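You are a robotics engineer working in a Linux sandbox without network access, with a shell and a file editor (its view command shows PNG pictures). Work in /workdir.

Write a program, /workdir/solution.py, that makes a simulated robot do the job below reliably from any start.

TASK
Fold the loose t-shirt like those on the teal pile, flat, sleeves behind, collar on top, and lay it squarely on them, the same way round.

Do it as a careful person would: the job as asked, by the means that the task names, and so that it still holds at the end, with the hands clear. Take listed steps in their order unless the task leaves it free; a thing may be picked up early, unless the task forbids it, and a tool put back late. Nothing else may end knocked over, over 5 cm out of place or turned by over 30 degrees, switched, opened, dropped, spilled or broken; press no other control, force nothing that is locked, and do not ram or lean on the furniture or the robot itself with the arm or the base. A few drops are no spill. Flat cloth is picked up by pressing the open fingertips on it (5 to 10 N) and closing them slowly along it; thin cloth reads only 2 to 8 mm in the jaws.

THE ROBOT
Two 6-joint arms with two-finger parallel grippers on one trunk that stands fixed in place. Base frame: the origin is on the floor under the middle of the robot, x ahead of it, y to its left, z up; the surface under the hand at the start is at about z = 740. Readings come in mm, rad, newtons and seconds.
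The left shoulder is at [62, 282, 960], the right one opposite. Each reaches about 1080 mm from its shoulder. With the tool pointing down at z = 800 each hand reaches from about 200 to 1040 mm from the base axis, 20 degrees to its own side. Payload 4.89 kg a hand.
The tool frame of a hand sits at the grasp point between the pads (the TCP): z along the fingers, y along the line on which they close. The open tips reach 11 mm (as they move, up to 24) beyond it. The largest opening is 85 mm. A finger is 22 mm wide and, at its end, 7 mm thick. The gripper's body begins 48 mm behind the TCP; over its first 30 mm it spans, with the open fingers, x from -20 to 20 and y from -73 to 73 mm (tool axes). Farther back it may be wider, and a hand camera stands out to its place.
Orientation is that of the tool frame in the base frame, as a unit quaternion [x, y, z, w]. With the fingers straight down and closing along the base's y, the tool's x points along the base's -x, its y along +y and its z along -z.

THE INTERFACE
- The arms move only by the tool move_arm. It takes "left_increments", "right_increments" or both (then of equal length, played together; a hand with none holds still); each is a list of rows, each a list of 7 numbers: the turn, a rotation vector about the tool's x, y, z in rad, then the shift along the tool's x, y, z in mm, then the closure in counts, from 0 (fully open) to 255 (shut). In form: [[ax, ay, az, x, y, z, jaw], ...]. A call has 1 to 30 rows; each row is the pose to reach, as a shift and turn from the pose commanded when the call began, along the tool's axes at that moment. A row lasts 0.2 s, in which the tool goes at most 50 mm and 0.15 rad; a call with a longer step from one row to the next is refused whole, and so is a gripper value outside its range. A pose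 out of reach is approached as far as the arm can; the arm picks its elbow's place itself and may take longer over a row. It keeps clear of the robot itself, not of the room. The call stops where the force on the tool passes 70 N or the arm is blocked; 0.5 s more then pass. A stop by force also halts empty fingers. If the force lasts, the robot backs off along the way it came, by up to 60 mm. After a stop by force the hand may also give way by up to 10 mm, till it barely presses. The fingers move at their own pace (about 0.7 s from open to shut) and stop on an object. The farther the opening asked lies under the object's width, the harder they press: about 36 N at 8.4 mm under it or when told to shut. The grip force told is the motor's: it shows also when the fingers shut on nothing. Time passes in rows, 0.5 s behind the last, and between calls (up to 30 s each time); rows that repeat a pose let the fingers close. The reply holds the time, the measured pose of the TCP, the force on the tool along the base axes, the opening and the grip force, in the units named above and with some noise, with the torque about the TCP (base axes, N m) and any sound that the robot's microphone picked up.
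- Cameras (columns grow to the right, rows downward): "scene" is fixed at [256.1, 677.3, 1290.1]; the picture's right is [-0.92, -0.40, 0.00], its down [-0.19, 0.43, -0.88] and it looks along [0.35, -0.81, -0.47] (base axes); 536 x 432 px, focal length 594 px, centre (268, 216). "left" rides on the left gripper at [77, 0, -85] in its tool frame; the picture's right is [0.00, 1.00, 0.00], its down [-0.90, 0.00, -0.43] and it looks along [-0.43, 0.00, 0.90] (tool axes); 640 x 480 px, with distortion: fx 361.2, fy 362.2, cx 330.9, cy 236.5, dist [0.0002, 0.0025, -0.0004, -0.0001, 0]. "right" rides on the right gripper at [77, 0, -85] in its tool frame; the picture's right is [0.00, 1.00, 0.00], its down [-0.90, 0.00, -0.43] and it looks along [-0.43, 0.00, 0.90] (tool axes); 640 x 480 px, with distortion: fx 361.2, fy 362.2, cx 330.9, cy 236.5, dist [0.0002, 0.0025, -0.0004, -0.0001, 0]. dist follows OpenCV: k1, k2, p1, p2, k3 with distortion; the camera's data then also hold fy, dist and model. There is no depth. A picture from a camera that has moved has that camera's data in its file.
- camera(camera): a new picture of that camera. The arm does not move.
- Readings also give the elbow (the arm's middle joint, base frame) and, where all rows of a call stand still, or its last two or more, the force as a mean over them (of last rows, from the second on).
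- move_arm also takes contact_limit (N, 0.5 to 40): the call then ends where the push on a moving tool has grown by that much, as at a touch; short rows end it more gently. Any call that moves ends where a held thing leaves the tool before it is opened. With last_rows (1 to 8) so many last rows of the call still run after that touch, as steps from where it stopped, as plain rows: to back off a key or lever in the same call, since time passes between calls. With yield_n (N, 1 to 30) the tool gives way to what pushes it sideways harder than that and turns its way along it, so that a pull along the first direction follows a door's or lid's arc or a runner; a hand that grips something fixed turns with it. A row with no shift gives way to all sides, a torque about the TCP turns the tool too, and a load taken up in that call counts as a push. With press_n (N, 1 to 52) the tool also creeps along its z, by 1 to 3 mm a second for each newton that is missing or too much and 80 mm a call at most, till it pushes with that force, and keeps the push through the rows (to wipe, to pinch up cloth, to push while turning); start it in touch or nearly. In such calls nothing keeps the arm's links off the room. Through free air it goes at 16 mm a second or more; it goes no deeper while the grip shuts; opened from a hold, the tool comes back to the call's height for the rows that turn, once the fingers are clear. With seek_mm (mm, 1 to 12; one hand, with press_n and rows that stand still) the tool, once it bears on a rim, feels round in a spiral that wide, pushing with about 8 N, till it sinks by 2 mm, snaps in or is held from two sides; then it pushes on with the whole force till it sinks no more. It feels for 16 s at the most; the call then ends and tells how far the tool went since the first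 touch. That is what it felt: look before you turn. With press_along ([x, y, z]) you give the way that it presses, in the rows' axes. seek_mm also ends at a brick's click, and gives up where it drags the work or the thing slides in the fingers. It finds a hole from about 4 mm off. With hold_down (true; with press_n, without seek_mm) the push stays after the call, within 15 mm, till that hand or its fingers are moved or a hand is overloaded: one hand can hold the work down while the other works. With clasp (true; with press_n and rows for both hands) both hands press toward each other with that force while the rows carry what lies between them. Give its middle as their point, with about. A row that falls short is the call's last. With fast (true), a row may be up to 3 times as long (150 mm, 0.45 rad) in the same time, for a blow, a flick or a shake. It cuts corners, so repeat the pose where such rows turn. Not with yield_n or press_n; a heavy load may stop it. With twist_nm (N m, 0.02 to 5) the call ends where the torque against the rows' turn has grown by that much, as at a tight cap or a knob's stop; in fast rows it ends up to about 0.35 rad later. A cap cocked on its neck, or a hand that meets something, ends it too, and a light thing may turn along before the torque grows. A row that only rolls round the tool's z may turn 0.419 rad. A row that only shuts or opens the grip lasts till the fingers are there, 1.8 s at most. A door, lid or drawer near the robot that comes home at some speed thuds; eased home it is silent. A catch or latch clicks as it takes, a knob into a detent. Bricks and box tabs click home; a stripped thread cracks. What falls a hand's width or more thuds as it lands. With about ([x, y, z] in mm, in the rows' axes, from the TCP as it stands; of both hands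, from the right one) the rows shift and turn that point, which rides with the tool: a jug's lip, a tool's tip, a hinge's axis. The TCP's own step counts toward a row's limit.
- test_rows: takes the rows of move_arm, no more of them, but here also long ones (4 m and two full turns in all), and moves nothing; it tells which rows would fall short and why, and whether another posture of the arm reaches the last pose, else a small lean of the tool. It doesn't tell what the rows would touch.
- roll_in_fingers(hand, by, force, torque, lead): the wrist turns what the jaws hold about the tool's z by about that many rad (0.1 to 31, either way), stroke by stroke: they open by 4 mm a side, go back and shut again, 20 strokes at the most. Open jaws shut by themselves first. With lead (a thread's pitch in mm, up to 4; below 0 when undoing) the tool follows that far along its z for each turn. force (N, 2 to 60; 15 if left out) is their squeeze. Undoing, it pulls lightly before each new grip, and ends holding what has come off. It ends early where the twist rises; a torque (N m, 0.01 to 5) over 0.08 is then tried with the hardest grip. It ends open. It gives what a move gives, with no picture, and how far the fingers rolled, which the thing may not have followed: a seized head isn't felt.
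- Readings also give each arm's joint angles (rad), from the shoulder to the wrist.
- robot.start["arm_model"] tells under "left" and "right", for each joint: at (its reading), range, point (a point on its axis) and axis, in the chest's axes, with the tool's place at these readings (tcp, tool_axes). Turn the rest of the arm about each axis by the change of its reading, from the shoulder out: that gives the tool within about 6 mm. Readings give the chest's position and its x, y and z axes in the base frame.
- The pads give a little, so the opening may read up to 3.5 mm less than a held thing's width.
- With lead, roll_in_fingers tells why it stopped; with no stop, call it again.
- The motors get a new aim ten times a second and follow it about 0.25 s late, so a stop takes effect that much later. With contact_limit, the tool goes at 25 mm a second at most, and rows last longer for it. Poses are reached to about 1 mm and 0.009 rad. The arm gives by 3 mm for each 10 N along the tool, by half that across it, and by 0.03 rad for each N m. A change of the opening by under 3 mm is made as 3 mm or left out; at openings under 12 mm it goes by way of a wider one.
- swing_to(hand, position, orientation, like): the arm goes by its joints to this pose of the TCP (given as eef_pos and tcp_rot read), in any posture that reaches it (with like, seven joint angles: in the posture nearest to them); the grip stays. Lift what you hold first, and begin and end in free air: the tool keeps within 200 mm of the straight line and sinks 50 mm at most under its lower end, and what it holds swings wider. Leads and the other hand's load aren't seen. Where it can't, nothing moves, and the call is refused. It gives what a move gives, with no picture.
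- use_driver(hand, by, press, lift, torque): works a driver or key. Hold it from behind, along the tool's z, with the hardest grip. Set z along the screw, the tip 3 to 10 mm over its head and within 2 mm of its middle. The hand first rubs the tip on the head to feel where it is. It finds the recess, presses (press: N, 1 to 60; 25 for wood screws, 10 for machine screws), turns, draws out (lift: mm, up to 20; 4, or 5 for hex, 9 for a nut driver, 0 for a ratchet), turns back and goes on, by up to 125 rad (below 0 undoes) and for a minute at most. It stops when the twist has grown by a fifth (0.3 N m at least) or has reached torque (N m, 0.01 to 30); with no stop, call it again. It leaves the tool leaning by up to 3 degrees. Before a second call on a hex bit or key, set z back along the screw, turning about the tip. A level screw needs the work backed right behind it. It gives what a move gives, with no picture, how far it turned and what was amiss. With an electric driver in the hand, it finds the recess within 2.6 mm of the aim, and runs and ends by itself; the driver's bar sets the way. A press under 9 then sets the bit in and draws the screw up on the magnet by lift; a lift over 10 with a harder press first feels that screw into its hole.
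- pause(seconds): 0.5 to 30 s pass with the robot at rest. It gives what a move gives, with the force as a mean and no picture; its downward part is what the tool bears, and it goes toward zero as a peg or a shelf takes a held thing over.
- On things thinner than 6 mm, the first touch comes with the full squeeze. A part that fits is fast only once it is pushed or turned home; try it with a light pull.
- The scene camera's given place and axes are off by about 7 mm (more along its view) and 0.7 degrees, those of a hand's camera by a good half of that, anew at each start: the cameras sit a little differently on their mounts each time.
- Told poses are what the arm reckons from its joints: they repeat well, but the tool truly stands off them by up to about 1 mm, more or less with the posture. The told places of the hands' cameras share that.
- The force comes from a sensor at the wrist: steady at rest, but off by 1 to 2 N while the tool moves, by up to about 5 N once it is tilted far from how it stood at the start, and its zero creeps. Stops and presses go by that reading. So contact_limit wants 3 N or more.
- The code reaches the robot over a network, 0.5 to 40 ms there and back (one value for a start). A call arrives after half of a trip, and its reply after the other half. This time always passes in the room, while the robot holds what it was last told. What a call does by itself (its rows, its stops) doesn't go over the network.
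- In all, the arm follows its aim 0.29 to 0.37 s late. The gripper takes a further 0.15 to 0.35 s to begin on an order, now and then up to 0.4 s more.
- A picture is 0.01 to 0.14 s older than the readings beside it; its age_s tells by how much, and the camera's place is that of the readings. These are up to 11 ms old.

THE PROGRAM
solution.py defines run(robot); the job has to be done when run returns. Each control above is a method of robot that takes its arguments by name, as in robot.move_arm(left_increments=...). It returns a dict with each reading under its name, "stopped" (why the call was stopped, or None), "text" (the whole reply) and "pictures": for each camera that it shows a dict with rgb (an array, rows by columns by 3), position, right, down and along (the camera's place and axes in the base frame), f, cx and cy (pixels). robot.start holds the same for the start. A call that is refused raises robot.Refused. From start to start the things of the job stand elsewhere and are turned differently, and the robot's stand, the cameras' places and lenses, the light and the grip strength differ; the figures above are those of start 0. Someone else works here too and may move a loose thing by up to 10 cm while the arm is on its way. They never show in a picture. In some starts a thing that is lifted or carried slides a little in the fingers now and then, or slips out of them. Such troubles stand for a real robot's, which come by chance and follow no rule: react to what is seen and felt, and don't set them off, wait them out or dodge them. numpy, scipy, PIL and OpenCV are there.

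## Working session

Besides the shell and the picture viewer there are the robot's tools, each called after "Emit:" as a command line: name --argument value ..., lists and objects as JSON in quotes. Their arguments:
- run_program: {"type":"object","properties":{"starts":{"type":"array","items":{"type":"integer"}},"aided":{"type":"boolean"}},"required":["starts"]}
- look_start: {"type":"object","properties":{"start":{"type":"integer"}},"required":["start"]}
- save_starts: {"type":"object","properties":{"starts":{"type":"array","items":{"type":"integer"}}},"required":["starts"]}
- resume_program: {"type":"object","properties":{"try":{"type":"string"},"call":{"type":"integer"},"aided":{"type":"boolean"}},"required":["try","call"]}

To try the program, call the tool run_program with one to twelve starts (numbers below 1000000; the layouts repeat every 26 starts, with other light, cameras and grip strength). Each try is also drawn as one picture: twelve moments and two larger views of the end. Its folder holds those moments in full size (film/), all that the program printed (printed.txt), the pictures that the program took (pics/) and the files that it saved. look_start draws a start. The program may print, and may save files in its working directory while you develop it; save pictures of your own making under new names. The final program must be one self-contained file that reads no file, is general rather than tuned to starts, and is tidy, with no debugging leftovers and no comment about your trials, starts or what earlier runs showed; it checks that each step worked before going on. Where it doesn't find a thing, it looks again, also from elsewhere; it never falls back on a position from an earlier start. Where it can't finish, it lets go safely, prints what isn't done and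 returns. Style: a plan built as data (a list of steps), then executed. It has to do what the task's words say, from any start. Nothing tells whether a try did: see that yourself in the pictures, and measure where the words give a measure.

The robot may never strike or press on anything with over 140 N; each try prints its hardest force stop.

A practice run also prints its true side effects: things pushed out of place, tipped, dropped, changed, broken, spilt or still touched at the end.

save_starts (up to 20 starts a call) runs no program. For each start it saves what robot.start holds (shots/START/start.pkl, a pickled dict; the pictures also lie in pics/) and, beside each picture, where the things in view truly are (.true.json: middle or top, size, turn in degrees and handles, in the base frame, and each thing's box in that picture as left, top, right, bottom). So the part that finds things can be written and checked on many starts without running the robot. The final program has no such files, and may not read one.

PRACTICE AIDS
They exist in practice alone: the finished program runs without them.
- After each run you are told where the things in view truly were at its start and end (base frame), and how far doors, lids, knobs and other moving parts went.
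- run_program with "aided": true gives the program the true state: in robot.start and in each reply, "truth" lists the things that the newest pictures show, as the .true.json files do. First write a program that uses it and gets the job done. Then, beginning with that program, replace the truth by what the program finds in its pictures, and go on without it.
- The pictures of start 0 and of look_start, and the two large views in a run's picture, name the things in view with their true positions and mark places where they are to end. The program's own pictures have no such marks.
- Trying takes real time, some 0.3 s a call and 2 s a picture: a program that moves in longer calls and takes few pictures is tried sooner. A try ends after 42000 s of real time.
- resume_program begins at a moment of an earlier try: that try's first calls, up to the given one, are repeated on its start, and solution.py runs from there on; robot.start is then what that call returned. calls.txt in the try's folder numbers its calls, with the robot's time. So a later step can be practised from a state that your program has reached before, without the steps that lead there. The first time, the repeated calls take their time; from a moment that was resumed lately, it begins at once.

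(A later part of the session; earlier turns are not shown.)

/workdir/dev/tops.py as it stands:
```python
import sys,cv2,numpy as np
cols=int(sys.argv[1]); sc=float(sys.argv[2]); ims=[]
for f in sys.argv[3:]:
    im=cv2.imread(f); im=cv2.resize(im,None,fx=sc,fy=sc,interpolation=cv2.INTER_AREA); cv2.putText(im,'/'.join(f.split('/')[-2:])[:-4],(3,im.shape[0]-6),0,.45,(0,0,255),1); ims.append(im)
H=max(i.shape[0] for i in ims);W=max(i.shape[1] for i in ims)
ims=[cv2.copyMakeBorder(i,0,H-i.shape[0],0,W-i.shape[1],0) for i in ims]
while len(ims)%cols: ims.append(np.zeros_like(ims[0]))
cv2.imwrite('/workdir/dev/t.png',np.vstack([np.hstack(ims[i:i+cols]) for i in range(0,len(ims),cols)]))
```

View /workdir/dev/t.png

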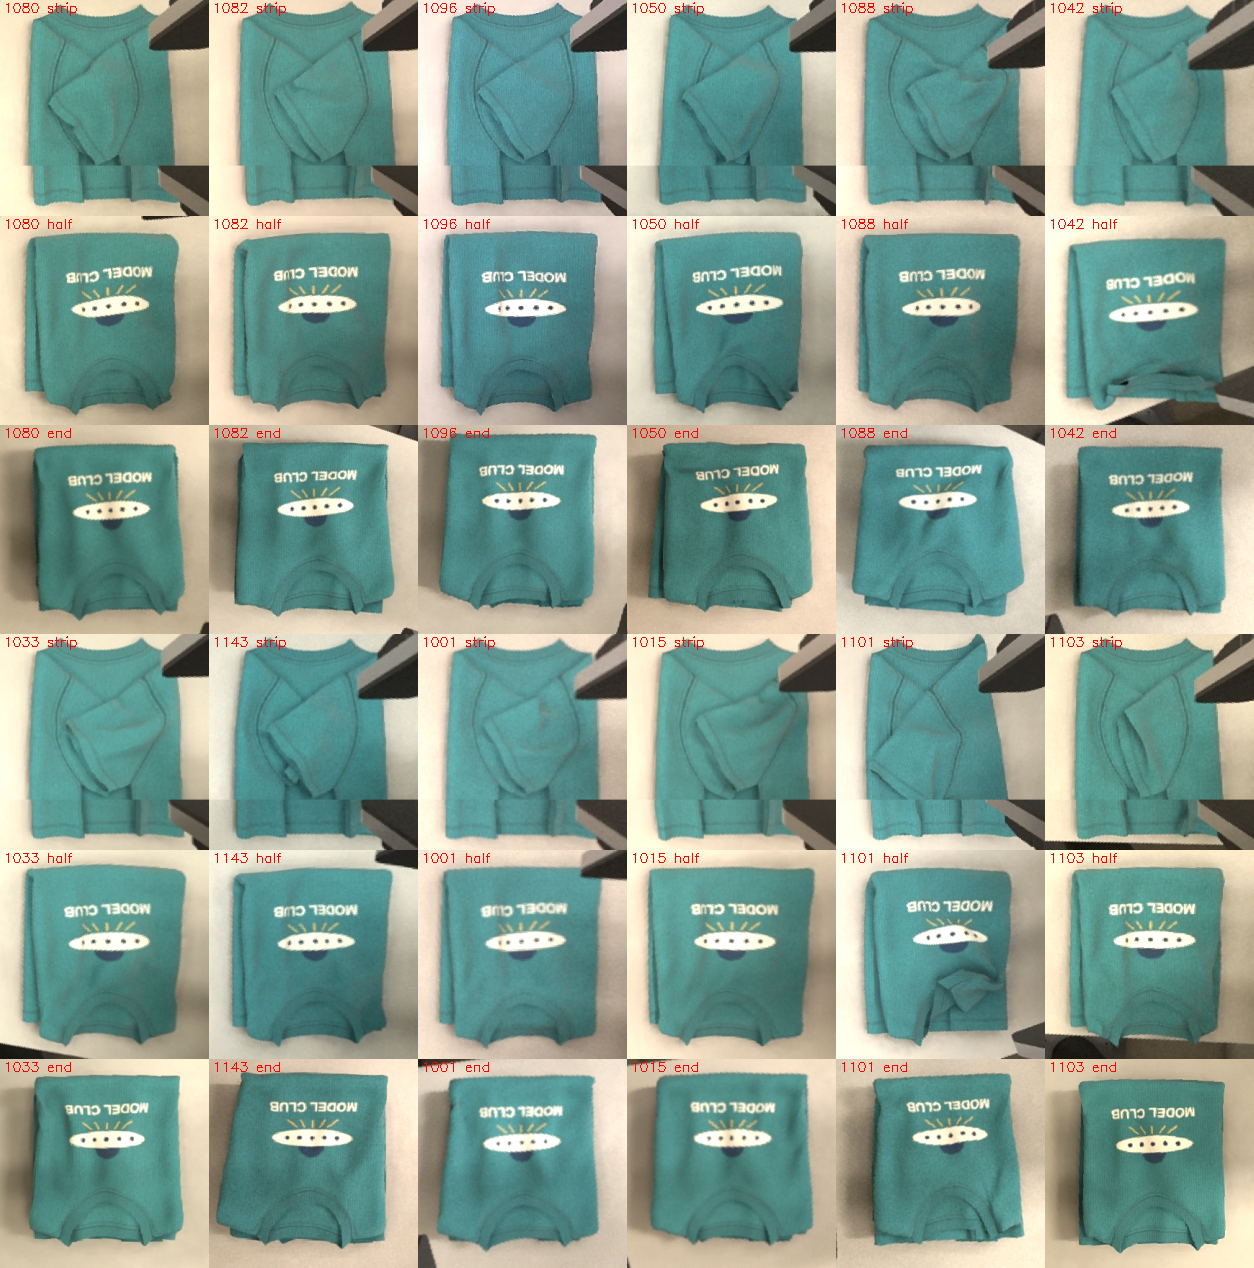

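```bash
cd /workdir; for s in 1101 1042; do echo == $s; sed -n '/^fold the right/,/^turn/p' runs/025_start$s/log.txt | grep -v mism | cut -c1-200; done; echo; sed -n '/^fold the collar/,$p' runs/025_start1143/log.txt | grep -v -E 'mism|no:' | cut -c1-200; python3 dev/tops.py 6 0.75 $(for k in look3 look4 end; do for s in 1143 1088 1050 1080 1101 1042; do echo runs/025_start$s/$k.png; done; done)
```

```text
== 1101
fold the right side in t=35.0  
   no: left hand would fall short: row 14, 15 (row 14: joint 6 at its end (1 is at the shoulder); short by 4.0 mm and 0.017 rad; another posture of
   no: left hand would fall short: row 14, 15 (row 14: joint 6 at its end (1 is at the shoulder); short by 4.0 mm and 0.017 rad; another posture of
   no: left hand would fall short: row 14, 15 (row 14: joint 6 at its end (1 is at the shoulder); short by 5.0 mm and 0.035 rad; another posture of
   press 3  t=41.8 L[ 669. -158.  766.] Fz6.9 w26.0 g0.4 R[356.  -6. 766.] Fz7.5 w28.8 g0.2 
   press 6  t=43.7 L[ 677. -150.  766.] Fz5.4 w4.5 g5.4 R[358.   4. 766.] Fz5.4 w3.5 g31.9 
   move 3  t=46.0 L[ 683. -111.  831.] Fz-0.4 w4.5 g5.5 R[361.  19. 789.] Fz-0.6 w3.5 g31.6 
   move 9  t=48.5 L[726.  97. 784.] Fz-1.3 w4.5 g4.7 R[375.  91. 785.] Fz-0.3 w3.5 g32.3 
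   TRUE own [[6, -28, 15], [7, 30, 18], [364, -35, 19], [326, 98, 19]] neck [485, -3, 2] top 28.0 box [[8, -104], [499, -50], [478, 92], [2, 90]] open 0.51
   sides [-101.4   92.3] [-104.6   96.5] [-97.3  99.2] [-85.9 100.3] [-67.1  98. ] ends [ -3.9 483.9] [  2.8 496.5] [  4.2 482.8] [  2.4 491.6] [ -1.4 388.7] at [365.2 163.2] -12.7
   real 916
fold the collar end onto the hem t=56.6  
   press 3  t=61.7 L[828. 155. 766.] Fz7.7 w40.8 g0.7 R[753.   6. 768.] Fz9.3 w40.5 g1.3 
   press 6  t=63.7 L[811. 157. 767.] Fz7.9 w4.8 g31.3 R[736.   8. 768.] Fz4.6 w3.2 g4.2 
   move 3  t=65.7 L[781. 163. 838.] Fz-0.2 w4.5 g31.8 R[711.  12. 820.] Fz-0.4 w2.0 g32.0 
   move 15  t=69.4 L[415. 227. 790.] Fz-0.5 w4.5 g32.0 R[436.  60. 789.] Fz0.7 w2.0 g32.0 
   TRUE own [[-108, -21, 10], [-105, 35, 16], [0, -60, 13], [51, 46, 9]] neck [-74, 10, 22] top 47.0 box [[-107, -100], [116, -98], [108, 94], [-112, 95]] open 0.26
   sides [-98.1  97.9] [-99.5 100.3] [-101.4  101.7] ends [-110.3  113.3] [-118.7  115.2] [-105.5  118.5] [-106.5  117.1] [-109.3  116.6] at [463.6 135.3] -19.5
   real 770
turn the folded shirt t=76.1  
== 1042
fold the right side in t=34.0  
   no: right hand would fall short: row 12, 13, 14, 15, 16, 17, 18 (row 12: joint 3 at its end (1 is at the shoulder); short by 16.0 mm and 0.052 r
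   no: right hand would fall short: row 12, 13, 14, 15, 16, 17, 18 (row 12: joint 3 at its end (1 is at the shoulder); short by 16.0 mm and 0.052 r
   no: right hand would fall short: row 12, 13, 14, 15, 16, 17, 18 (row 12: joint 3 at its end (1 is at the shoulder); short by 16.0 mm and 0.052 r
   press 3  t=41.7 L[ 732. -131.  765.] Fz7.5 w26.3 g0.1 R[406. -14. 766.] Fz6.6 w28.9 g0.9 
   press 6  t=44.3 L[ 739. -122.  766.] Fz7.0 w5.2 g4.4 R[406.  -2. 766.] Fz8.1 w3.7 g20.2 
   move 3  t=45.8 L[742. -83. 831.] Fz-0.4 w4.8 g3.1 R[407.  12. 790.] Fz0.3 w3.7 g21.2 
   move 9  t=48.3 L[761. 128. 784.] Fz-0.1 w4.4 g2.9 R[414.  84. 786.] Fz2.0 w3.7 g20.6 
   TRUE own [[5, -42, 21], [6, 40, 18], [390, -45, 6], [384, 48, 14]] neck [485, 0, 2] top 31.0 box [[3, -103], [478, -95], [484, 85], [3, 105]] open 0.55
   sides [-103.5  103.6] [-109.5  103.5] [-109.6  100.5] [-103.8   94.3] [-98.1  89.4] ends [ -1.1 484.9] [ -0.8 495.8] [  2.9 481.5] [ -0.9 495.7] [ -2. 484.] at [396.  146.8] -5.9
   real 634
fold the collar end onto the hem t=56.8  
   press 3  t=62.1 L[865. 174. 765.] Fz8.0 w40.7 g1.3 R[843.  16. 766.] Fz8.2 w41.1 g1.3 
   press 6  t=64.0 L[847. 175. 767.] Fz7.3 w5.2 g20.7 R[824.  18. 768.] Fz9.6 w7.8 g16.4 
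   move 3  t=65.3 L[814. 180. 839.] Fz-0.9 w5.2 g21.0 R[794.  20. 838.] Fz0.3 w6.7 g15.3 
   move 15  t=69.2 L[434. 222. 790.] Fz1.7 w4.8 g20.3 R[421.  63. 788.] Fz2.0 w6.3 g14.7 
   TRUE own [[-115, -55, 11], [-106, 41, 10], [-32, -45, 32], [20, -66, 9]] neck [-75, 3, 16] top 53.0 box [[-115, -108], [111, -98], [107, 107], [-110, 111]] open 0.28
   sides [-107.7  107.2] [-105.9  106.1] [-105.4  109.3] ends [-110.2  108.9] [-119.8  111.8] [-109.8  113.4] [-113.2  113.9] [-114.2  113.4] at [459.1 121.7] -21.4
   real 830
turn the folded shirt t=75.4  

fold the collar end onto the hem t=53.0  
   press 3  t=57.9 L[687.  96. 765.] Fz7.6 w41.2 g1.3 R[713. -62. 766.] Fz8.6 w40.8 g1.1 
   press 6  t=60.3 L[671.  93. 767.] Fz4.9 w6.4 g14.0 R[694. -65. 768.] Fz8.5 w6.8 g11.4 
   move 3  t=61.6 L[701.  99. 774.] Fz0.1 w6.0 g13.0 R[727. -60. 774.] Fz1.3 w6.4 g10.0 
   move 18  t=65.8 L[302.  35. 789.] Fz0.4 w4.8 g29.5 R[ 328. -123.  789.] Fz0.1 w4.8 g29.9 
   TRUE own [[-105, -41, 17], [-99, 38, 10], [-16, 8, 5], [29, -85, 9]] neck [-118, -8, 7] top 39.0 box [[-104, 106], [-110, -103], [113, -102], [112, 102]] open 0.28
   sides [-104.   104.6] [-106.7  104.9] [-108.   108.6] ends [-118.9  112.4] [-125.3  116.6] [-115.2  120.3] [-121.4  120.8] [-112.   120.8] at [390.2 -31.8] 9.5
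   real 756
turn the folded shirt t=71.9  
   # turn [480. -17.] -> [436. 218.  18. 102.]
   press 3  t=76.3 L[475.  58. 772.] Fz2.4 w38.4 g0.8 R[500. -90. 771.] Fz5.5 w38.0 g0.4 
   press 3  t=77.5 L[475.  58. 771.] Fz5.0 w38.4 g0.4 R[500. -90. 771.] Fz6.9 w38.4 g0.6 
   press 6  t=80.6 L[459.  56. 772.] Fz6.7 w7.2 g25.2 R[483. -93. 772.] Fz8.3 w7.5 g26.8 
   move 2  t=81.7 L[458.  56. 793.] Fz-0.9 w7.2 g24.7 R[483. -93. 794.] Fz-1.3 w7.2 g26.2 
   move 21  t=86.5 L[362. 202. 783.] Fz-0.1 w6.8 g23.9 R[510. 234. 782.] Fz0.6 w6.8 g24.9 
   TRUE own [[-103, -43, 16], [-96, 36, 10], [-15, 7, 5], [31, -84, 9]] neck [-113, -8, 7] top 35.0 box [[111, 102], [-102, 106], [-107, -104], [116, -100]] open 0.27
   sides [-105.   105.4] [-105.9  105.1] [-102.4  103.6] ends [-120.2  116.7] [-121.7  117. ] [-108.8  120.2] [-115.8  116.7] [-110.8  116.1] at [454.7 130.9] 102.6
   real 980
lay the shirt on the pile t=92.8  
   # far [10. 15. 10.] near [-24.  10.  10.]
   press 3  t=103.0 L[506. 242. 771.] Fz3.7 w38.4 g0.4 R[361. 209. 772.] Fz2.6 w38.7 g1.1 
   press 3  t=104.2 L[506. 242. 770.] Fz5.8 w38.4 g0.5 R[361. 210. 771.] Fz5.0 w38.7 g0.8 
   press 6  t=106.8 L[511. 225. 772.] Fz8.4 w7.5 g27.7 R[364. 193. 772.] Fz7.0 w7.5 g26.8 
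   move 2  t=107.8 L[511. 226. 794.] Fz-0.2 w7.2 g27.3 R[363. 193. 793.] Fz-0.2 w7.2 g27.0 
   move 11  t=110.7 L[ 524.  167. 1050.] Fz-0.8 w7.2 g27.5 R[ 376.  135. 1050.] Fz-1.0 w7.2 g26.7 
   move 27  t=116.7 L[ 543. -380. 1048.] Fz-0.8 w6.8 g26.1 R[ 542. -534. 1049.] Fz-0.4 w6.8 g25.2 
   move 14  t=120.3 L[ 318. -382.  819.] Fz2.2 w6.8 g26.0 R[ 318. -535.  818.] Fz2.4 w6.4 g24.5 
   real 1271
check that it lies squarely t=124.2  
   # STOP the shirt does not lie squarely on the pile
   TRUE own [[98, 35, 57], [106, -72, 54], [33, -21, 46], [-28, 78, 50]] neck [102, -13, 49] top 78.0 box [[-125, -98], [99, -121], [106, 96], [-120, 99]] open 0.29
   TRUE pile [0, 1, 31] -0.1
```

View /workdir/dev/t.png

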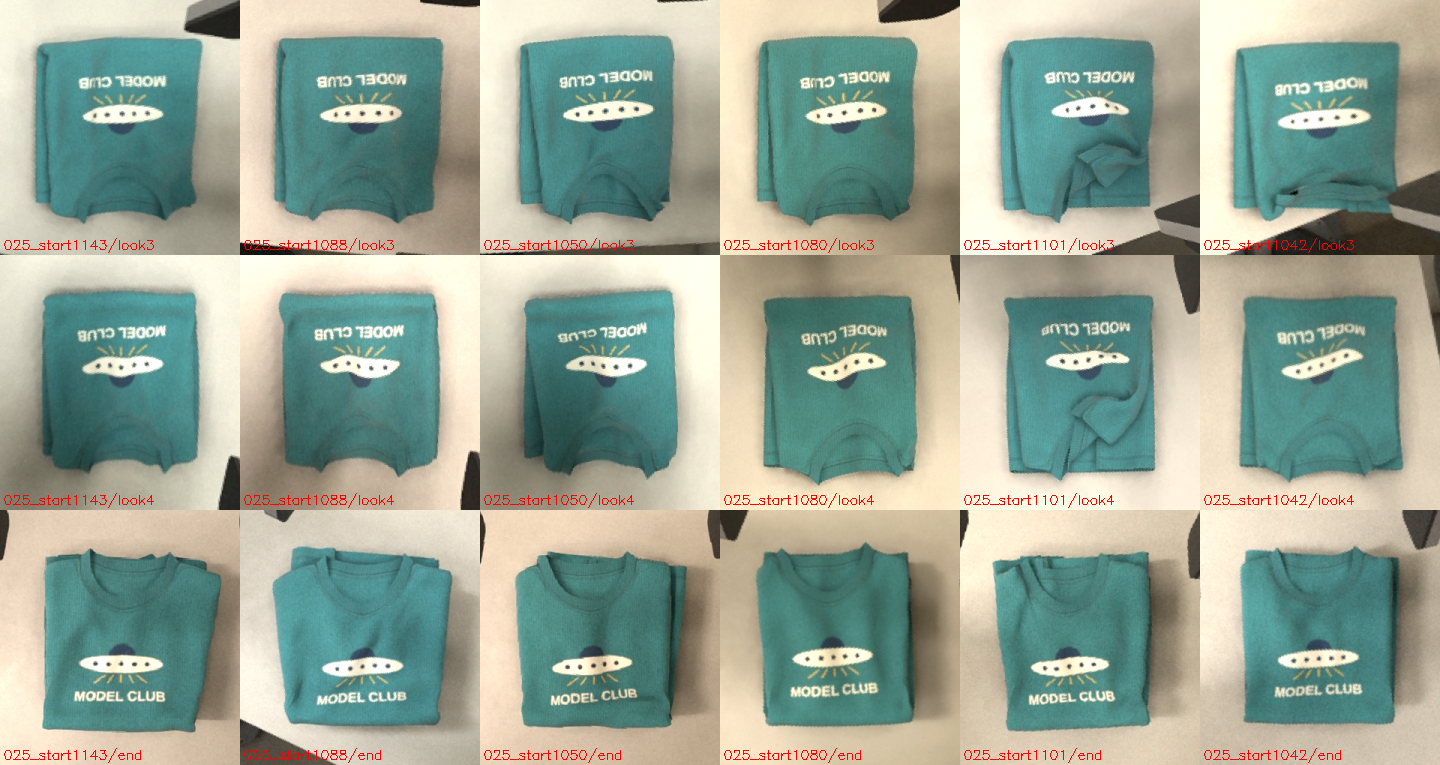

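```bash
cd /workdir; ls; wc -l dev/parts/*.py; cat dev/parts/d_job.py
```

```text
dev
pics
runs
shots
solution.py
start0
   87 dev/parts/a_geom.py
  237 dev/parts/b_see.py
  120 dev/parts/c_move.py
  480 dev/parts/d_job.py
   84 dev/parts/z_dev.py
   17 dev/parts/z_probe.py
    6 dev/parts/z_var.py
 1031 total

# ---------------------------------------------------------------- the job

# A pinch across an edge: the edge's point and outward direction, the jaws' opening, how far
# inside the edge the outer finger lands, and the hand's heading; all in the cloth's frame.
# The hand may tilt toward its camera and dip toward the edge.
Pinch = namedtuple("Pinch", "edge outward opening inset yaw tilt dip", defaults=(0, 0))
Pile = namedtuple("Pile", "frame length width height polygon")

# The opening and the inset for each kind of pinch.
CUFF_JAWS, HEM_JAWS, SHOULDER_JAWS, CREASE_JAWS = (26, 6), (28, 7), (40, 7), (38, 0)
# How far short of its mirror image a flap is laid down, for the cloth that bends and gathers.
CUFF_SLACK, HEM_SLACK, COLLAR_SLACK = 25, 11, -16
# The opening, length and last height of the stroke by which a hand leaves a flap.
CUFF_STROKE, HEM_STROKE, SHOULDER_STROKE = (46, 70, 15), (40, 55, 15), (50, 75, 22)
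CUFF_AT = 0.67                       # share of the cuff's length from its lower end to the pinch
SHOULDER_AT, SHOULDER_DIP = 80, 6    # a shoulder pinch's distance from the middle, and its dip
LEAN = 30                            # of a hand at a fold's end
AJAR = 36                            # the opening with which the jaws leave the crease
SPREAD = 72                          # of each hand from the crease's middle
FACING = {"left": 1, "right": -1}    # which end of the crease each hand holds, at first
CHANGED = {"left": -1, "right": 1}   # and after the quarter turn
SPRING = 24                          # from the shut fingers to the crease that they let go
# The held line's way onto the pile: how far it is from its end, and how high above the top.
LAY = np.array([(240, 250), (232, 235), (220, 220), (198, 207), (175, 194), (152, 180), (130, 164),
                (107, 145), (85, 125), (63, 102), (42, 78), (26, 58), (12, 40), (4, 28), (0, 20)])
# Stances of two hands that hold one line: their lean along the heading, and how far the left
# and the right one tilt away from each other. The best come first.
UPRIGHT = (0, 10, 10)
FAR_STANCES = ((10, 15, 10), (22, 15, 10), (25, 22, 10), (32, 15, 10), (42, 15, 10), (30, 34, 10),
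               (53, 15, 10), (45, 34, 10), (65, 18, 10), (60, 40, 10), (70, 48, 10))
NEAR_STANCES = [(lean, tilt, 10) for tilt in (10, 22) for lean in range(0, -36, -6)]
# Near the trunk the arms crowd each other, so a stance with some lean to spare is preferred.
NEAR_CHOICES = [(stance, 6) for stance in NEAR_STANCES] + [
    (stance, 0) for stance in sorted(NEAR_STANCES) + [(-18, 32, 4), (-30, 32, 4), (-42, 10, 10)]]
EMPTY, HOLDS, HOLDS_ALL = 0.7, 1.4, 4.6     # the jaws' reading: no cloth, some, all the layers
ASTRAY = 45                          # a fold that is off by more than this has failed
TRIES = 4


def eased(start, end, count):
    """Steps from start to end that begin and finish slowly."""
    return [start + (end - start) * (1 - np.cos(np.pi * i / count)) / 2
            for i in range(1, count + 1)]


def held_point(pinch):
    """Where the shut fingers stand: the inner one stays, the outer one gathers the cloth."""
    return np.array(pinch.edge) - unit(pinch.outward) * (pinch.inset + pinch.opening - 2)


def pinch_pose(frame, pinch, thickness):
    """The pose of the open hand just above the cloth."""
    yaw = frame.yaw + pinch.yaw
    lean = pinch.dip * unit(frame.yaw + pinch.outward + 90) - pinch.tilt * unit(yaw + 90)
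    middle = held_point(pinch) + unit(pinch.outward) * (pinch.opening / 2 - 2)
    return tips_at(frame(*middle, thickness + 2), downward(yaw, np.append(lean, 0)), pinch.opening)


def fold_arc(frame, pinch, goal, toward, lean, end_height, rows, stroke, twist=0, pull=0):
    """The arc that turns a pinched flap over, and the open hand's stroke that lays its end flat.

    A pull first draws the cloth the other way.
    """
    ahead = frame.direction(toward)
    axis = np.cross(UP, ahead) * lean
    start = frame(*held_point(pinch)) - pull * ahead
    end = frame(*goal) - pull * ahead
    arc = [tips_at(start + pull * (1 - i / 3) * ahead + 4 * i * UP,
                   downward(frame.yaw + pinch.yaw), 0) for i in (1, 2, 3) if pull]
    low = 12 if pull else 2
    for k in np.arange(1, rows + 1) / rows:
        place = start + (end - start) * (1 - np.cos(np.pi * k)) / 2
        rise = 0.36 * np.linalg.norm(end - start) * np.sin(np.pi * k)
        arc.append(tips_at(place + (rise + low + (end_height - low) * k) * UP,
                           downward(frame.yaw + pinch.yaw + twist * k, axis * k), 0))
    opening, length, height = stroke
    out = [tips_at(end + on * ahead + up * UP, downward(frame.yaw + pinch.yaw + twist), opening)
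           for on, up in ((12, end_height), (length, height))]
    return arc, out + [raised(out[-1], 80)._replace(opening=OPEN)]


def line_paths(holders, rows, opening=0):
    """Both hands' poses for rows of the held line's middle, height, heading and stance."""
    paths = {hand: [] for hand in holders}
    for x, y, height, yaw, lean, *tilts in rows:
        at = Frame((x, y), yaw)
        for hand, tilt in zip(SIDE, tilts):
            side = holders[hand]
            turn = (Rotation.from_rotvec(np.radians(lean) * at.direction((0, 1)))
                    * downward(yaw - 90 * side, at.direction((-side * tilt, 0))))
            paths[hand].append(tips_at(at(0, side * SPREAD, height), turn, opening))
    return paths


def turn_rows(start, yaw, stride):
    """Draw the packet along the table while it turns round its middle to a new heading."""
    yaws = np.interp(np.linspace(0, 1, 21), (0.11, 0.87), (start.yaw, yaw))
    track = start.base((-110, 0)) + (stride * np.cumsum(unit(yaws), 1) + 110 * unit(yaws)).T
    heights = np.append(np.full(len(yaws) - 1, 24), 18)
    return [np.r_[xy, height, a, UPRIGHT] for xy, height, a in zip(track, heights, yaws)]


def stack_rows(start, end, level, far, near):
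    """The rows that lift the packet till it hangs, that swing it round and that lay it down."""
    lifted = np.r_[start.base((-60, 0)), level + LAY[0, 1], start.yaw, UPRIGHT]
    lay = [np.r_[end.base((-back, 0)), level + height, end.yaw,
                 near + np.subtract(far, near) * min(back / 200, 1)] for back, height in LAY]
    count = int(max(np.linalg.norm((lay[0] - lifted)[:2]) / 24, abs(end.yaw - start.yaw) / 5))
    return (eased(np.r_[start.origin, 25, start.yaw, UPRIGHT], lifted, 11),
            eased(lifted, lay[0], count) + lay[:1] * 2, lay[1:])


def way_out(row):
    """The rows by which the hands leave a line that they have laid down at this row."""
    dip = AJAR / 2 * abs(np.sin(np.radians(row[4])))
    return [row + np.r_[ahead * unit(row[3]), up, np.zeros(4)]
            for ahead, up in ((14, dip), (20, 20 + dip), (10, 50))]


class Job:
    def __init__(self, robot):
        self.robot, self.arms = robot, Arms(robot)
        self.mounts = {hand: np.zeros(6) for hand in SIDE}
        self.frame = self.half = self.seen = self.patch = self.pile = self.trail = None

    # ---- looking

    def views(self, hands=SIDE):
        return [View(hand, self.robot.camera(camera=hand)["pictures"][hand], self.arms.reading,
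                     self.mounts) for hand in hands]

    def look_from(self, poses):
        self.arms.travel(poses)
        return self.views(poses)

    def look_at_shirt(self, frame, height):
        """Both hands look down on the shirt from the two sides of a frame."""
        for lift, spread in ((330, 140), (400, 170)):
            views = self.look_from({hand: Pose(frame(0, side * spread, lift), downward(
                frame.yaw - 90 * side), OPEN) for hand, side in SIDE.items()})
            try:
                self.patch = Patch(views, frame, height, leave_out=self.pile.polygon)
            except NotSeen:
                continue
            self.seen = self.patch.polygon
            return views
        raise NotSeen("the shirt is not in sight")

    def look_at_length(self, unchanged):
        """See the shirt at its full length again, and keep its frame on hem and collar."""
        before = centroid(self.seen)
        middle = Frame(self.frame.base((self.half[NECK, 0] / 2, 0)), self.frame.yaw)
        rim = np.vstack([view.edge(2) for view in self.look_at_shirt(middle, 5)])
        rim = rim[polygon_distance(rim, self.seen) < 15]
        shift = centroid(self.seen) - before if unchanged else 0
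        guess = Frame(self.frame.origin + shift, self.frame.yaw)
        self.frame = refit(rim, outline(self.half), guess)

    def look_at_packet(self, place, yaw):
        """See the folded shirt; its frame then lies in its middle and points to the crease."""
        self.look_at_shirt(Frame(place, 0), 14)
        self.frame, length, width = self.patch.squared(yaw)
        if max(abs(length - self.pile.length), abs(width - self.pile.width)) > ASTRAY:
            raise Unfinished("the folded shirt has not the size of those on the pile")

    def find_shirt(self):
        """Find the flat shirt, and with it how the hand cameras sit on their mounts."""
        start = self.robot.start
        views = [View(hand, start["pictures"][hand], start, self.mounts) for hand in SIDE]
        for x, y, z in ((520, 0, 1150), (640, 100, 1180), (440, -100, 1180)):
            views += self.look_from({hand: Pose(np.array([x, y + 240.0 * side, z]), downward(
                -90 * side), OPEN) for hand, side in SIDE.items()})
            frame, score = locate_shirt(views)
            if score < 0.85:
                continue
            views += self.look_from({hand: Pose(frame(230, 160 * side, 230), downward(
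                frame.yaw - 30 * side), OPEN) for hand, side in SIDE.items()})
            self.frame, self.half, error = fit_shirt(views, frame, self.mounts)
            if error < 2.5:
                self.seen = self.frame.base(outline(self.half))
                return
            views = []
        raise NotSeen("no flat t-shirt was found")

    def look_at_pile(self, place, back=0, height=360):
        return self.look_from({"right": Pose(np.append(place + [30 - back, 0], TABLE + height),
                                             downward(0, (0, 22 - back / 7, 0)), OPEN)})

    def pile_is_there(self, views):
        """Whether the pile's near corners still are where they were."""
        pile = self.pile
        return all(mismatch(views, pile.polygon, pile.frame(-pile.length / 2, v), pile.height - 17,
                            slack=14) < 0.2 for v in (-pile.width / 2, pile.width / 2))

    def find_pile(self):
        """Find the pile's middle, size and height, and where its collars point."""
        spots = [np.array(xy, float) for xy in ((480, -430), (620, -430), (380, -330))]
        for spot in ([self.pile.frame.origin] if self.pile else []) + spots:
            first = self.look_at_pile(spot)
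            if self.pile and self.pile_is_there(first):
                return
            try:
                frame = Patch(first, Frame(spot, 0), 30, leave_out=self.seen).squared(0)[0]
                views = self.look_at_pile(frame.origin, 70) + self.look_at_pile(frame.origin, -70)
                height = top_height(views, frame) + 7
                patch = Patch(views, frame, height - 17, 200, self.seen)
                # The chest print lies on the half away from the collar.
                frame, length, width = patch.squared(bearing(frame.origin - patch.print_place()))
            except NotSeen:
                continue
            if 150 < width < length < 330:
                self.pile = Pile(frame, length, width, height, patch.polygon)
                return
        raise NotSeen("the teal pile was not found")

    # ---- taking and carrying cloth

    def pinch(self, pinches, thickness, press):
        """Press the open tips on the cloth and shut them; False if it has moved or is missed."""
        arms, frame = self.arms, self.frame
        poses = {hand: pinch_pose(frame, pinch, thickness) for hand, pinch in pinches.items()}
        held = {hand: frame(*held_point(pinch)) for hand, pinch in pinches.items()}
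        if not arms.travel({hand: raised(pose, 60) for hand, pose in poses.items()}):
            return False
        views = self.views(pinches)
        if any(mismatch(views, self.seen, place, thickness) > 0.2 for place in held.values()):
            return False
        arms.glide({hand: [pose] for hand, pose in poses.items()}, step=32)
        for _ in range(3):
            arms.follow({hand: [arms.aim[hand]] * 3 for hand in poses}, press)
            if all(arms.push(hand) > press / 2 for hand in poses):
                break
        shut = {hand: Pose(np.append(tips_at(held[hand], pose.turn, 0).place[:2],
                                     arms.aim[hand].place[2]), pose.turn, 0)
                for hand, pose in poses.items()}
        arms.follow({hand: [between(arms.aim[hand], shut[hand], min(i / 5, 1))
                            for i in range(1, 7)] for hand in poses}, press)
        self.trail = {hand: [raised(arms.aim[hand], 4)] for hand in poses}
        if all(arms.opening(hand) >= HOLDS for hand in poses):
            return True
        self.put_back()
        return False

    def carry(self, paths, least=EMPTY):
        """Take the cloth through the poses. If a hand loses it, put it back and return False."""
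        arms = self.arms
        for _ in range(3):
            arrived = arms.glide(paths)
            done = 1 + min(np.argmin([np.linalg.norm(pose.place - arms.place(hand))
                                      for pose in path]) for hand, path in paths.items())
            for hand, path in paths.items():
                self.trail[hand] += path[:done]
            if any(arms.opening(hand) < least for hand in paths):
                break
            if arrived:
                return True
            paths = {hand: path[done:] or path[-1:] for hand, path in paths.items()}
        self.put_back()
        return False

    def put_back(self):
        """Go back the way that the cloth came, and let it go there."""
        self.arms.glide({hand: poses[::-1] for hand, poses in self.trail.items()})
        self.arms.let_go(self.trail)

    # ---- folding

    def fold(self, choices, thickness, press):
        """Fold by the first choice in reach; False if it has to be planned anew."""
        arms = self.arms
        for pinches, moves in choices:
            trial = {}
            for hand, (arc, out) in moves.items():
                pose = pinch_pose(self.frame, pinches[hand], thickness)
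                trial[hand] = arms.way_to(hand, raised(pose, 60)) + [pose] + arc + out
            if arms.can_follow(trial):
                break
        else:
            raise OutOfReach("a fold is out of reach")
        if not (self.pinch(pinches, thickness, press)
                and self.carry({hand: arc[:3] for hand, (arc, _) in moves.items()}, HOLDS)
                and self.carry({hand: arc[3:] for hand, (arc, _) in moves.items()})):
            return False
        arms.glide({hand: [arms.aim[hand]._replace(opening=out[0].opening)]
                    for hand, (_, out) in moves.items()})
        arms.glide({hand: out for hand, (_, out) in moves.items()}, step=25)
        return True

    def side_choices(self, side, extra):
        """Ways to fold one side in by its cuff and its hem, the best first."""
        half, line = self.half, self.pile.width / 2 + 2
        along = half[CUFF_TIP] - half[CUFF_LOW]
        outward = bearing(along) + 90
        at_cuff = Pinch((half[CUFF_LOW] + CUFF_AT * along) * [1, side], side * outward,
                        CUFF_JAWS[0] + 2 * extra, CUFF_JAWS[1] + extra, side * (outward - 90))
        own, other = ("left", "right")[::side]
        for lean, hands, up in product(LEAN * np.array([1, 0.6, 0]), ((own, other), (other, own)),
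                                       (22, 36, 50)):
            at_hem = Pinch((up, side * half[HEM, 1]), side * 90, HEM_JAWS[0] + 2 * extra,
                           HEM_JAWS[1] + extra, 180)
            pinches, moves = dict(zip(hands, (at_cuff, at_hem))), {}
            for hand, slack, stroke in zip(hands, (CUFF_SLACK, HEM_SLACK),
                                           (CUFF_STROKE, HEM_STROKE)):
                u, v = held_point(pinches[hand])
                moves[hand] = fold_arc(
                    self.frame, pinches[hand], (u, side * (2 * line + slack) - v), (0, -side), lean,
                    end_height=22 - 2 * side, rows=12, stroke=stroke,
                    twist=1.6 * (side * 90 - pinches[hand].outward))
            yield pinches, moves

    def fold_side(self, side):
        """Fold a side with its sleeve onto the back, to the pile's width."""
        for attempt in range(TRIES):
            folded = self.fold(self.side_choices(side, 2 * attempt), thickness=3, press=6)
            self.look_at_length(not folded)
            if (side * self.frame.local(self.seen)[:, 1]).max() < self.pile.width / 2 + ASTRAY:
                return
        raise Unfinished("a side is not folded in")

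    def half_choices(self, extra):
        """Ways to fold the collar end onto the hem by the shoulders, the best first."""
        frame = self.frame
        hem, collar = self.patch.span(frame, 0, 0)[0], frame.local(self.seen)[:, 0].max()
        pinches = {hand: Pinch((self.patch.span(frame, 0, side * SHOULDER_AT)[1],
                                side * SHOULDER_AT), 0, SHOULDER_JAWS[0] + extra,
                               SHOULDER_JAWS[1] + 2 * extra, -90 * side, dip=SHOULDER_DIP)
                   for hand, side in SIDE.items()}
        for share, pull in product((1, 0.6, 0), (0, 35, 70, 105, 140)):
            moves = {}
            for hand, pinch in pinches.items():
                u, v = held_point(pinch)
                moves[hand] = fold_arc(frame, pinch, (hem + collar - u + COLLAR_SLACK, v), (-1, 0),
                                       share * LEAN, end_height=28, rows=18,
                                       stroke=SHOULDER_STROKE, pull=pull)
            yield pinches, moves

    def draw_nearer(self, by=60):
        """Pull the strip toward the robot by the middle of its hem."""
        hand = "left" if self.frame.origin[1] > 0 else "right"
        pinch = Pinch((self.patch.span(self.frame, 0, 0)[0], 0), 180, *HEM_JAWS, -90 * SIDE[hand])
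        start = pinch_pose(self.frame, pinch, 3)
        way = [tips_at(self.frame(held_point(pinch)[0] - back, 0, 10), start.turn, 0)
               for back in np.linspace(0, by, 4)]
        if not self.arms.can_follow({hand: self.arms.way_to(hand, start) + way}):
            raise OutOfReach("the collar end is out of reach")
        if self.pinch({hand: pinch}, thickness=3, press=6) and self.carry({hand: way}, HOLDS):
            self.arms.let_go([hand])

    def fold_half(self):
        """Fold the collar end onto the hem, which turns the chest up."""
        for attempt in range(TRIES):
            self.frame, length, _ = self.patch.squared(self.frame.yaw)
            if length < self.half[NECK, 0] - ASTRAY:
                break
            try:
                if self.fold(self.half_choices(2 * attempt), thickness=8, press=8):
                    return self.look_at_packet(self.frame.base((-length / 4, 0)), self.frame.yaw)
            except OutOfReach:
                self.draw_nearer()
            self.look_at_shirt(self.frame, 5)
        raise Unfinished("the shirt is not folded in half")

    # ---- moving the packet

    def crease_pinches(self, holders, extra):
        """Pinches that scoop up the crease near both its ends, and the frame of the held line."""
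        edge = np.mean([self.patch.span(self.frame, 0, side * SPREAD)[1] for side in (1, -1)])
        pinches = {hand: Pinch((edge, side * SPREAD), 0, CREASE_JAWS[0] + extra, CREASE_JAWS[1],
                               -90 * side, tilt=UPRIGHT[1]) for hand, side in holders.items()}
        return pinches, Frame(self.frame.base((held_point(pinches["left"])[0], 0)), self.frame.yaw)

    def can_carry(self, holders, pinches, rows, laid=True):
        """Whether the arms reach the crease, these rows and, once it is laid, their way out."""
        some = rows[:-12:len(rows) // 13 + 1] + rows[-12:]
        paths = line_paths(holders, some + (way_out(rows[-1]) if laid else []), AJAR)
        return self.arms.can_follow({hand: self.arms.way_to(hand, pinch_pose(
            self.frame, pinches[hand], 12)) + paths[hand] for hand in holders})

    def take_crease(self, pinches, all_layers):
        """Pinch the crease and lift it a little; False if the jaws hold too little."""
        return self.pinch(pinches, thickness=12, press=7) and self.carry(
            {hand: [raised(self.arms.aim[hand], by) for by in (12, 25)] for hand in pinches},
            HOLDS_ALL if all_layers else HOLDS)

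    def leave_crease(self, holders, row):
        """Open the hands while they go on along the heading, so that the crease rolls out."""
        paths = line_paths(holders, way_out(row), AJAR)
        self.arms.glide({hand: path[:1] for hand, path in paths.items()}, step=8)
        self.arms.glide({hand: path[1:] for hand, path in paths.items()}, step=25)

    def plan_turn(self, pinches, start):
        """The first quarter turn that keeps off the pile and leaves the next hold in reach."""
        ways = (1, -1) if self.frame.origin[1] < 50 else (-1, 1)
        for stride, way, angle in product((10, 7, 4.5), ways, (102, 94, 110)):
            rows = turn_rows(start, way * angle, stride)
            swept = np.vstack([Frame(row, row[3]).base(
                [(u, v) for u in (-220, 75) for v in (-115, 0, 115)]) for row in rows])
            again = line_paths(CHANGED, [np.r_[rows[-1][:3], way * (angle - 6), UPRIGHT]])
            if (polygon_distance(swept, self.pile.polygon).min() > 20
                    and self.can_carry(FACING, pinches, rows)
                    and self.arms.can_follow({hand: self.arms.way_to(hand, pose)
                                              for hand, (pose,) in again.items()})):
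                return rows
        raise OutOfReach("the folded shirt can't be turned")

    def turn_packet(self):
        """Draw the packet a quarter turn round, so that the hands can change ends."""
        for attempt in range(TRIES):
            pinches, start = self.crease_pinches(FACING, 4 * attempt)
            rows = self.plan_turn(pinches, start)
            if self.take_crease(pinches, attempt < 1) and self.carry(line_paths(FACING, rows)):
                self.leave_crease(FACING, rows[-1])
                end = Frame(rows[-1], rows[-1][3])
                return self.look_at_packet(end.base((-90, 0)), end.yaw)
            self.look_at_packet(self.frame.origin, self.frame.yaw)
        raise Unfinished("the folded shirt can't be held")

    def plan_stack(self, pinches, start):
        """The way onto the pile, with the first stances in reach at its far and its near end."""
        pile, length = self.pile.frame, self.patch.squared(self.frame.yaw)[1]
        end = Frame(pile.base((SPRING - length / 2, 0)),
                    start.yaw + wrap(pile.yaw + 180 - start.yaw))
        for far in FAR_STANCES:
            lift, swing, _ = stack_rows(start, end, self.pile.height, far, UPRIGHT)
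            if not self.can_carry(CHANGED, pinches, lift + swing, laid=False):
                continue
            for (lean, *tilts), spare in NEAR_CHOICES:
                lays = [stack_rows(start, end, self.pile.height, far, (lean + less, *tilts))[2]
                        for less in (spare, 0)]
                if all(self.can_carry(CHANGED, pinches, lift + swing + lay) for lay in lays):
                    return lift, swing, lays[-1]
        raise OutOfReach("the pile is out of reach")

    def stack(self):
        """Carry the packet the rest of the way round and lay it on the pile."""
        for attempt in range(TRIES):
            self.find_pile()
            pinches, start = self.crease_pinches(CHANGED, 4 * attempt)
            lift, swing, lay = self.plan_stack(pinches, start)
            if self.take_crease(pinches, attempt < 2) and all(
                    self.carry(line_paths(CHANGED, rows)) for rows in (lift, swing, lay)):
                self.leave_crease(CHANGED, lay[-1])
                self.arms.glide(line_paths(CHANGED, lay[6:3:-1], AJAR))
                return
            self.look_at_packet(self.frame.origin, self.frame.yaw)
        raise Unfinished("the folded shirt can't be held")

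    def inspect(self):
        """With the hands clear, see that the shirt lies chest up within the pile's edges."""
        pile = self.pile
        self.arms.travel({"left": Pose(np.array([500.0, 150, TABLE + 280]), downward(-90), OPEN)})
        patch = Patch(self.look_at_pile(pile.frame.origin), pile.frame, pile.height + 15, 200)
        over = abs(pile.frame.local(patch.polygon)).max(0) - [pile.length / 2, pile.width / 2]
        u, v = pile.frame.local(patch.print_place())
        if over.max() > 25 or u > 0 or abs(v) > 25:
            raise Unfinished("the shirt does not lie squarely on the pile")


PLAN = [
    ("find the shirt", Job.find_shirt, ()),
    ("find the pile", Job.find_pile, ()),
    ("fold the left side in", Job.fold_side, (1,)),
    ("fold the right side in", Job.fold_side, (-1,)),
    ("fold the collar end onto the hem", Job.fold_half, ()),
    ("turn the folded shirt", Job.turn_packet, ()),
    ("lay the shirt on the pile", Job.stack, ()),
    ("check that it lies squarely", Job.inspect, ()),
]


def run(robot):
    job = Job(robot)
    for number, (_, step, arguments) in enumerate(PLAN):
        try:
            step(job, *arguments)
        except (Unfinished, robot.Refused) as trouble:
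            job.arms.let_go(SIDE)
            print(f"Stopped: {trouble}. Not done: " + "; ".join(s[0] for s in PLAN[number:]))
            return
```

```bash
cd /workdir; cat dev/parts/c_move.py
```

```text
# ---------------------------------------------------------------- moving

Pose = namedtuple("Pose", "place turn opening")
DOWN = Rotation.from_quat([0, 1, 0, 0])
ROW_SHIFT, ROW_TURN = 48.0, 0.147
WRIST_MIDDLE = {"left": -60, "right": 60}      # heading round which a wrist has room to turn


def downward(yaw, lean=(0, 0, 0)):
    """Fingers down and closing across the heading, then leant by a rotation vector."""
    return (Rotation.from_rotvec(np.radians(lean))
            * Rotation.from_rotvec(np.radians(yaw) * UP) * DOWN)


def heading(hand, turn):
    middle = WRIST_MIDDLE[hand]
    return middle + wrap(bearing(turn.apply([0, 1, 0])) - 90 - middle)


def tips_at(place, turn, opening):
    """The pose that puts the middle between the fingertips at this place."""
    return Pose(place - turn.apply([0, 0, tip_reach(opening)]), turn, opening)


def raised(pose, by):
    return pose._replace(place=pose.place + by * UP)


def between(start, end, share):
    turn = start.turn * Rotation.from_rotvec(share * (start.turn.inv() * end.turn).as_rotvec())
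    return Pose(start.place + share * (end.place - start.place), turn,
                start.opening + share * (end.opening - start.opening))


class Arms:
    """Both arms, moved through poses given in the base frame."""

    def __init__(self, robot):
        self.robot, self.reading, self.aim = robot, robot.start, {}
        for hand in SIDE:
            self.aim[hand] = Pose(self.place(hand), Rotation.from_quat(
                self.reading[hand + "_tcp_rot"]), min(self.opening(hand), OPEN))

    def place(self, hand):
        return np.array(self.reading[hand + "_eef_pos"], float)

    def opening(self, hand):
        return self.reading[hand + "_gripper_width"]

    def push(self, hand):
        return self.reading[hand + "_contact_force"][2]

    def _rows(self, paths):
        arguments = {}
        for hand, path in paths.items():
            back, last, rows = self.aim[hand].turn.inv(), np.zeros(3), []
            for pose in path:
                turn = (back * pose.turn).as_rotvec()
                other_way = turn * (1 - 2 * np.pi / max(np.linalg.norm(turn), 1e-6))
                last = min(turn, other_way, key=lambda t: np.linalg.norm(t - last))
                shift = back.apply(pose.place - self.aim[hand].place)
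                rows.append(np.r_[last, shift, 255 * (1 - pose.opening / OPEN)].tolist())
            arguments[hand + "_increments"] = rows
        return arguments

    def can_follow(self, paths):
        """Whether the arms can go through these poses; nothing moves."""
        try:
            return "short" not in self.robot.test_rows(**self._rows(paths))["text"]
        except self.robot.Refused:
            return False

    def follow(self, paths, press=None):
        """Run the rows; tell whether the hands got to their ends."""
        options = {"press_n": press} if press else {}
        for first in range(0, len(next(iter(paths.values()))), 30):
            part = {hand: path[first:first + 30] for hand, path in paths.items()}
            self.reading = self.robot.move_arm(**self._rows(part), **options)
            arrived = not self.reading["stopped"]
            for hand, path in part.items():
                place, turn = self.place(hand), Rotation.from_quat(self.reading[hand + "_tcp_rot"])
                miss = (place - path[-1].place)[:2 if press else 3]
                if np.linalg.norm(miss) < 7 and (turn.inv() * path[-1].turn).magnitude() < 0.04:
                    turn = path[-1].turn
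                else:
                    arrived = False
                give = 0.3 * max(self.push(hand), 0) if press else 0
                self.aim[hand] = Pose(place - give * UP, turn, path[-1].opening)
            if not arrived:
                return False
        return True

    def glide(self, goals, step=ROW_SHIFT):
        """Straight through each hand's list of poses, the hands in step."""
        paths = {hand: [self.aim[hand]] for hand in goals}
        for poses in zip(*goals.values()):
            legs = [(paths[hand][-1], pose) for hand, pose in zip(goals, poses)]
            count = int(np.ceil(max(max(np.linalg.norm(b.place - a.place) / step,
                                        (a.turn.inv() * b.turn).magnitude() / ROW_TURN, 0.5)
                                    for a, b in legs)))
            for hand, (a, b) in zip(goals, legs):
                paths[hand] += [between(a, b, i / count) for i in range(1, count + 1)]
        return self.follow({hand: path[1:] for hand, path in paths.items()})

    def way_to(self, hand, goal):
        """Poses that lead to the goal, turning the way that the wrist has room for."""
        start = self.aim[hand]
        yaw = (heading(hand, start.turn) + heading(hand, goal.turn)) / 2
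        middle = (start.place + goal.place) / 2
        return [Pose(middle, downward(yaw), goal.opening), goal]

    def travel(self, goals):
        return self.glide({hand: self.way_to(hand, goal) for hand, goal in goals.items()})

    def let_go(self, hands, rise=90):
        self.glide({hand: [self.aim[hand]._replace(opening=45)] for hand in hands})
        self.glide({hand: [raised(self.aim[hand], 25), raised(self.aim[hand], rise)._replace(
            opening=OPEN)] for hand in hands}, step=25)
```

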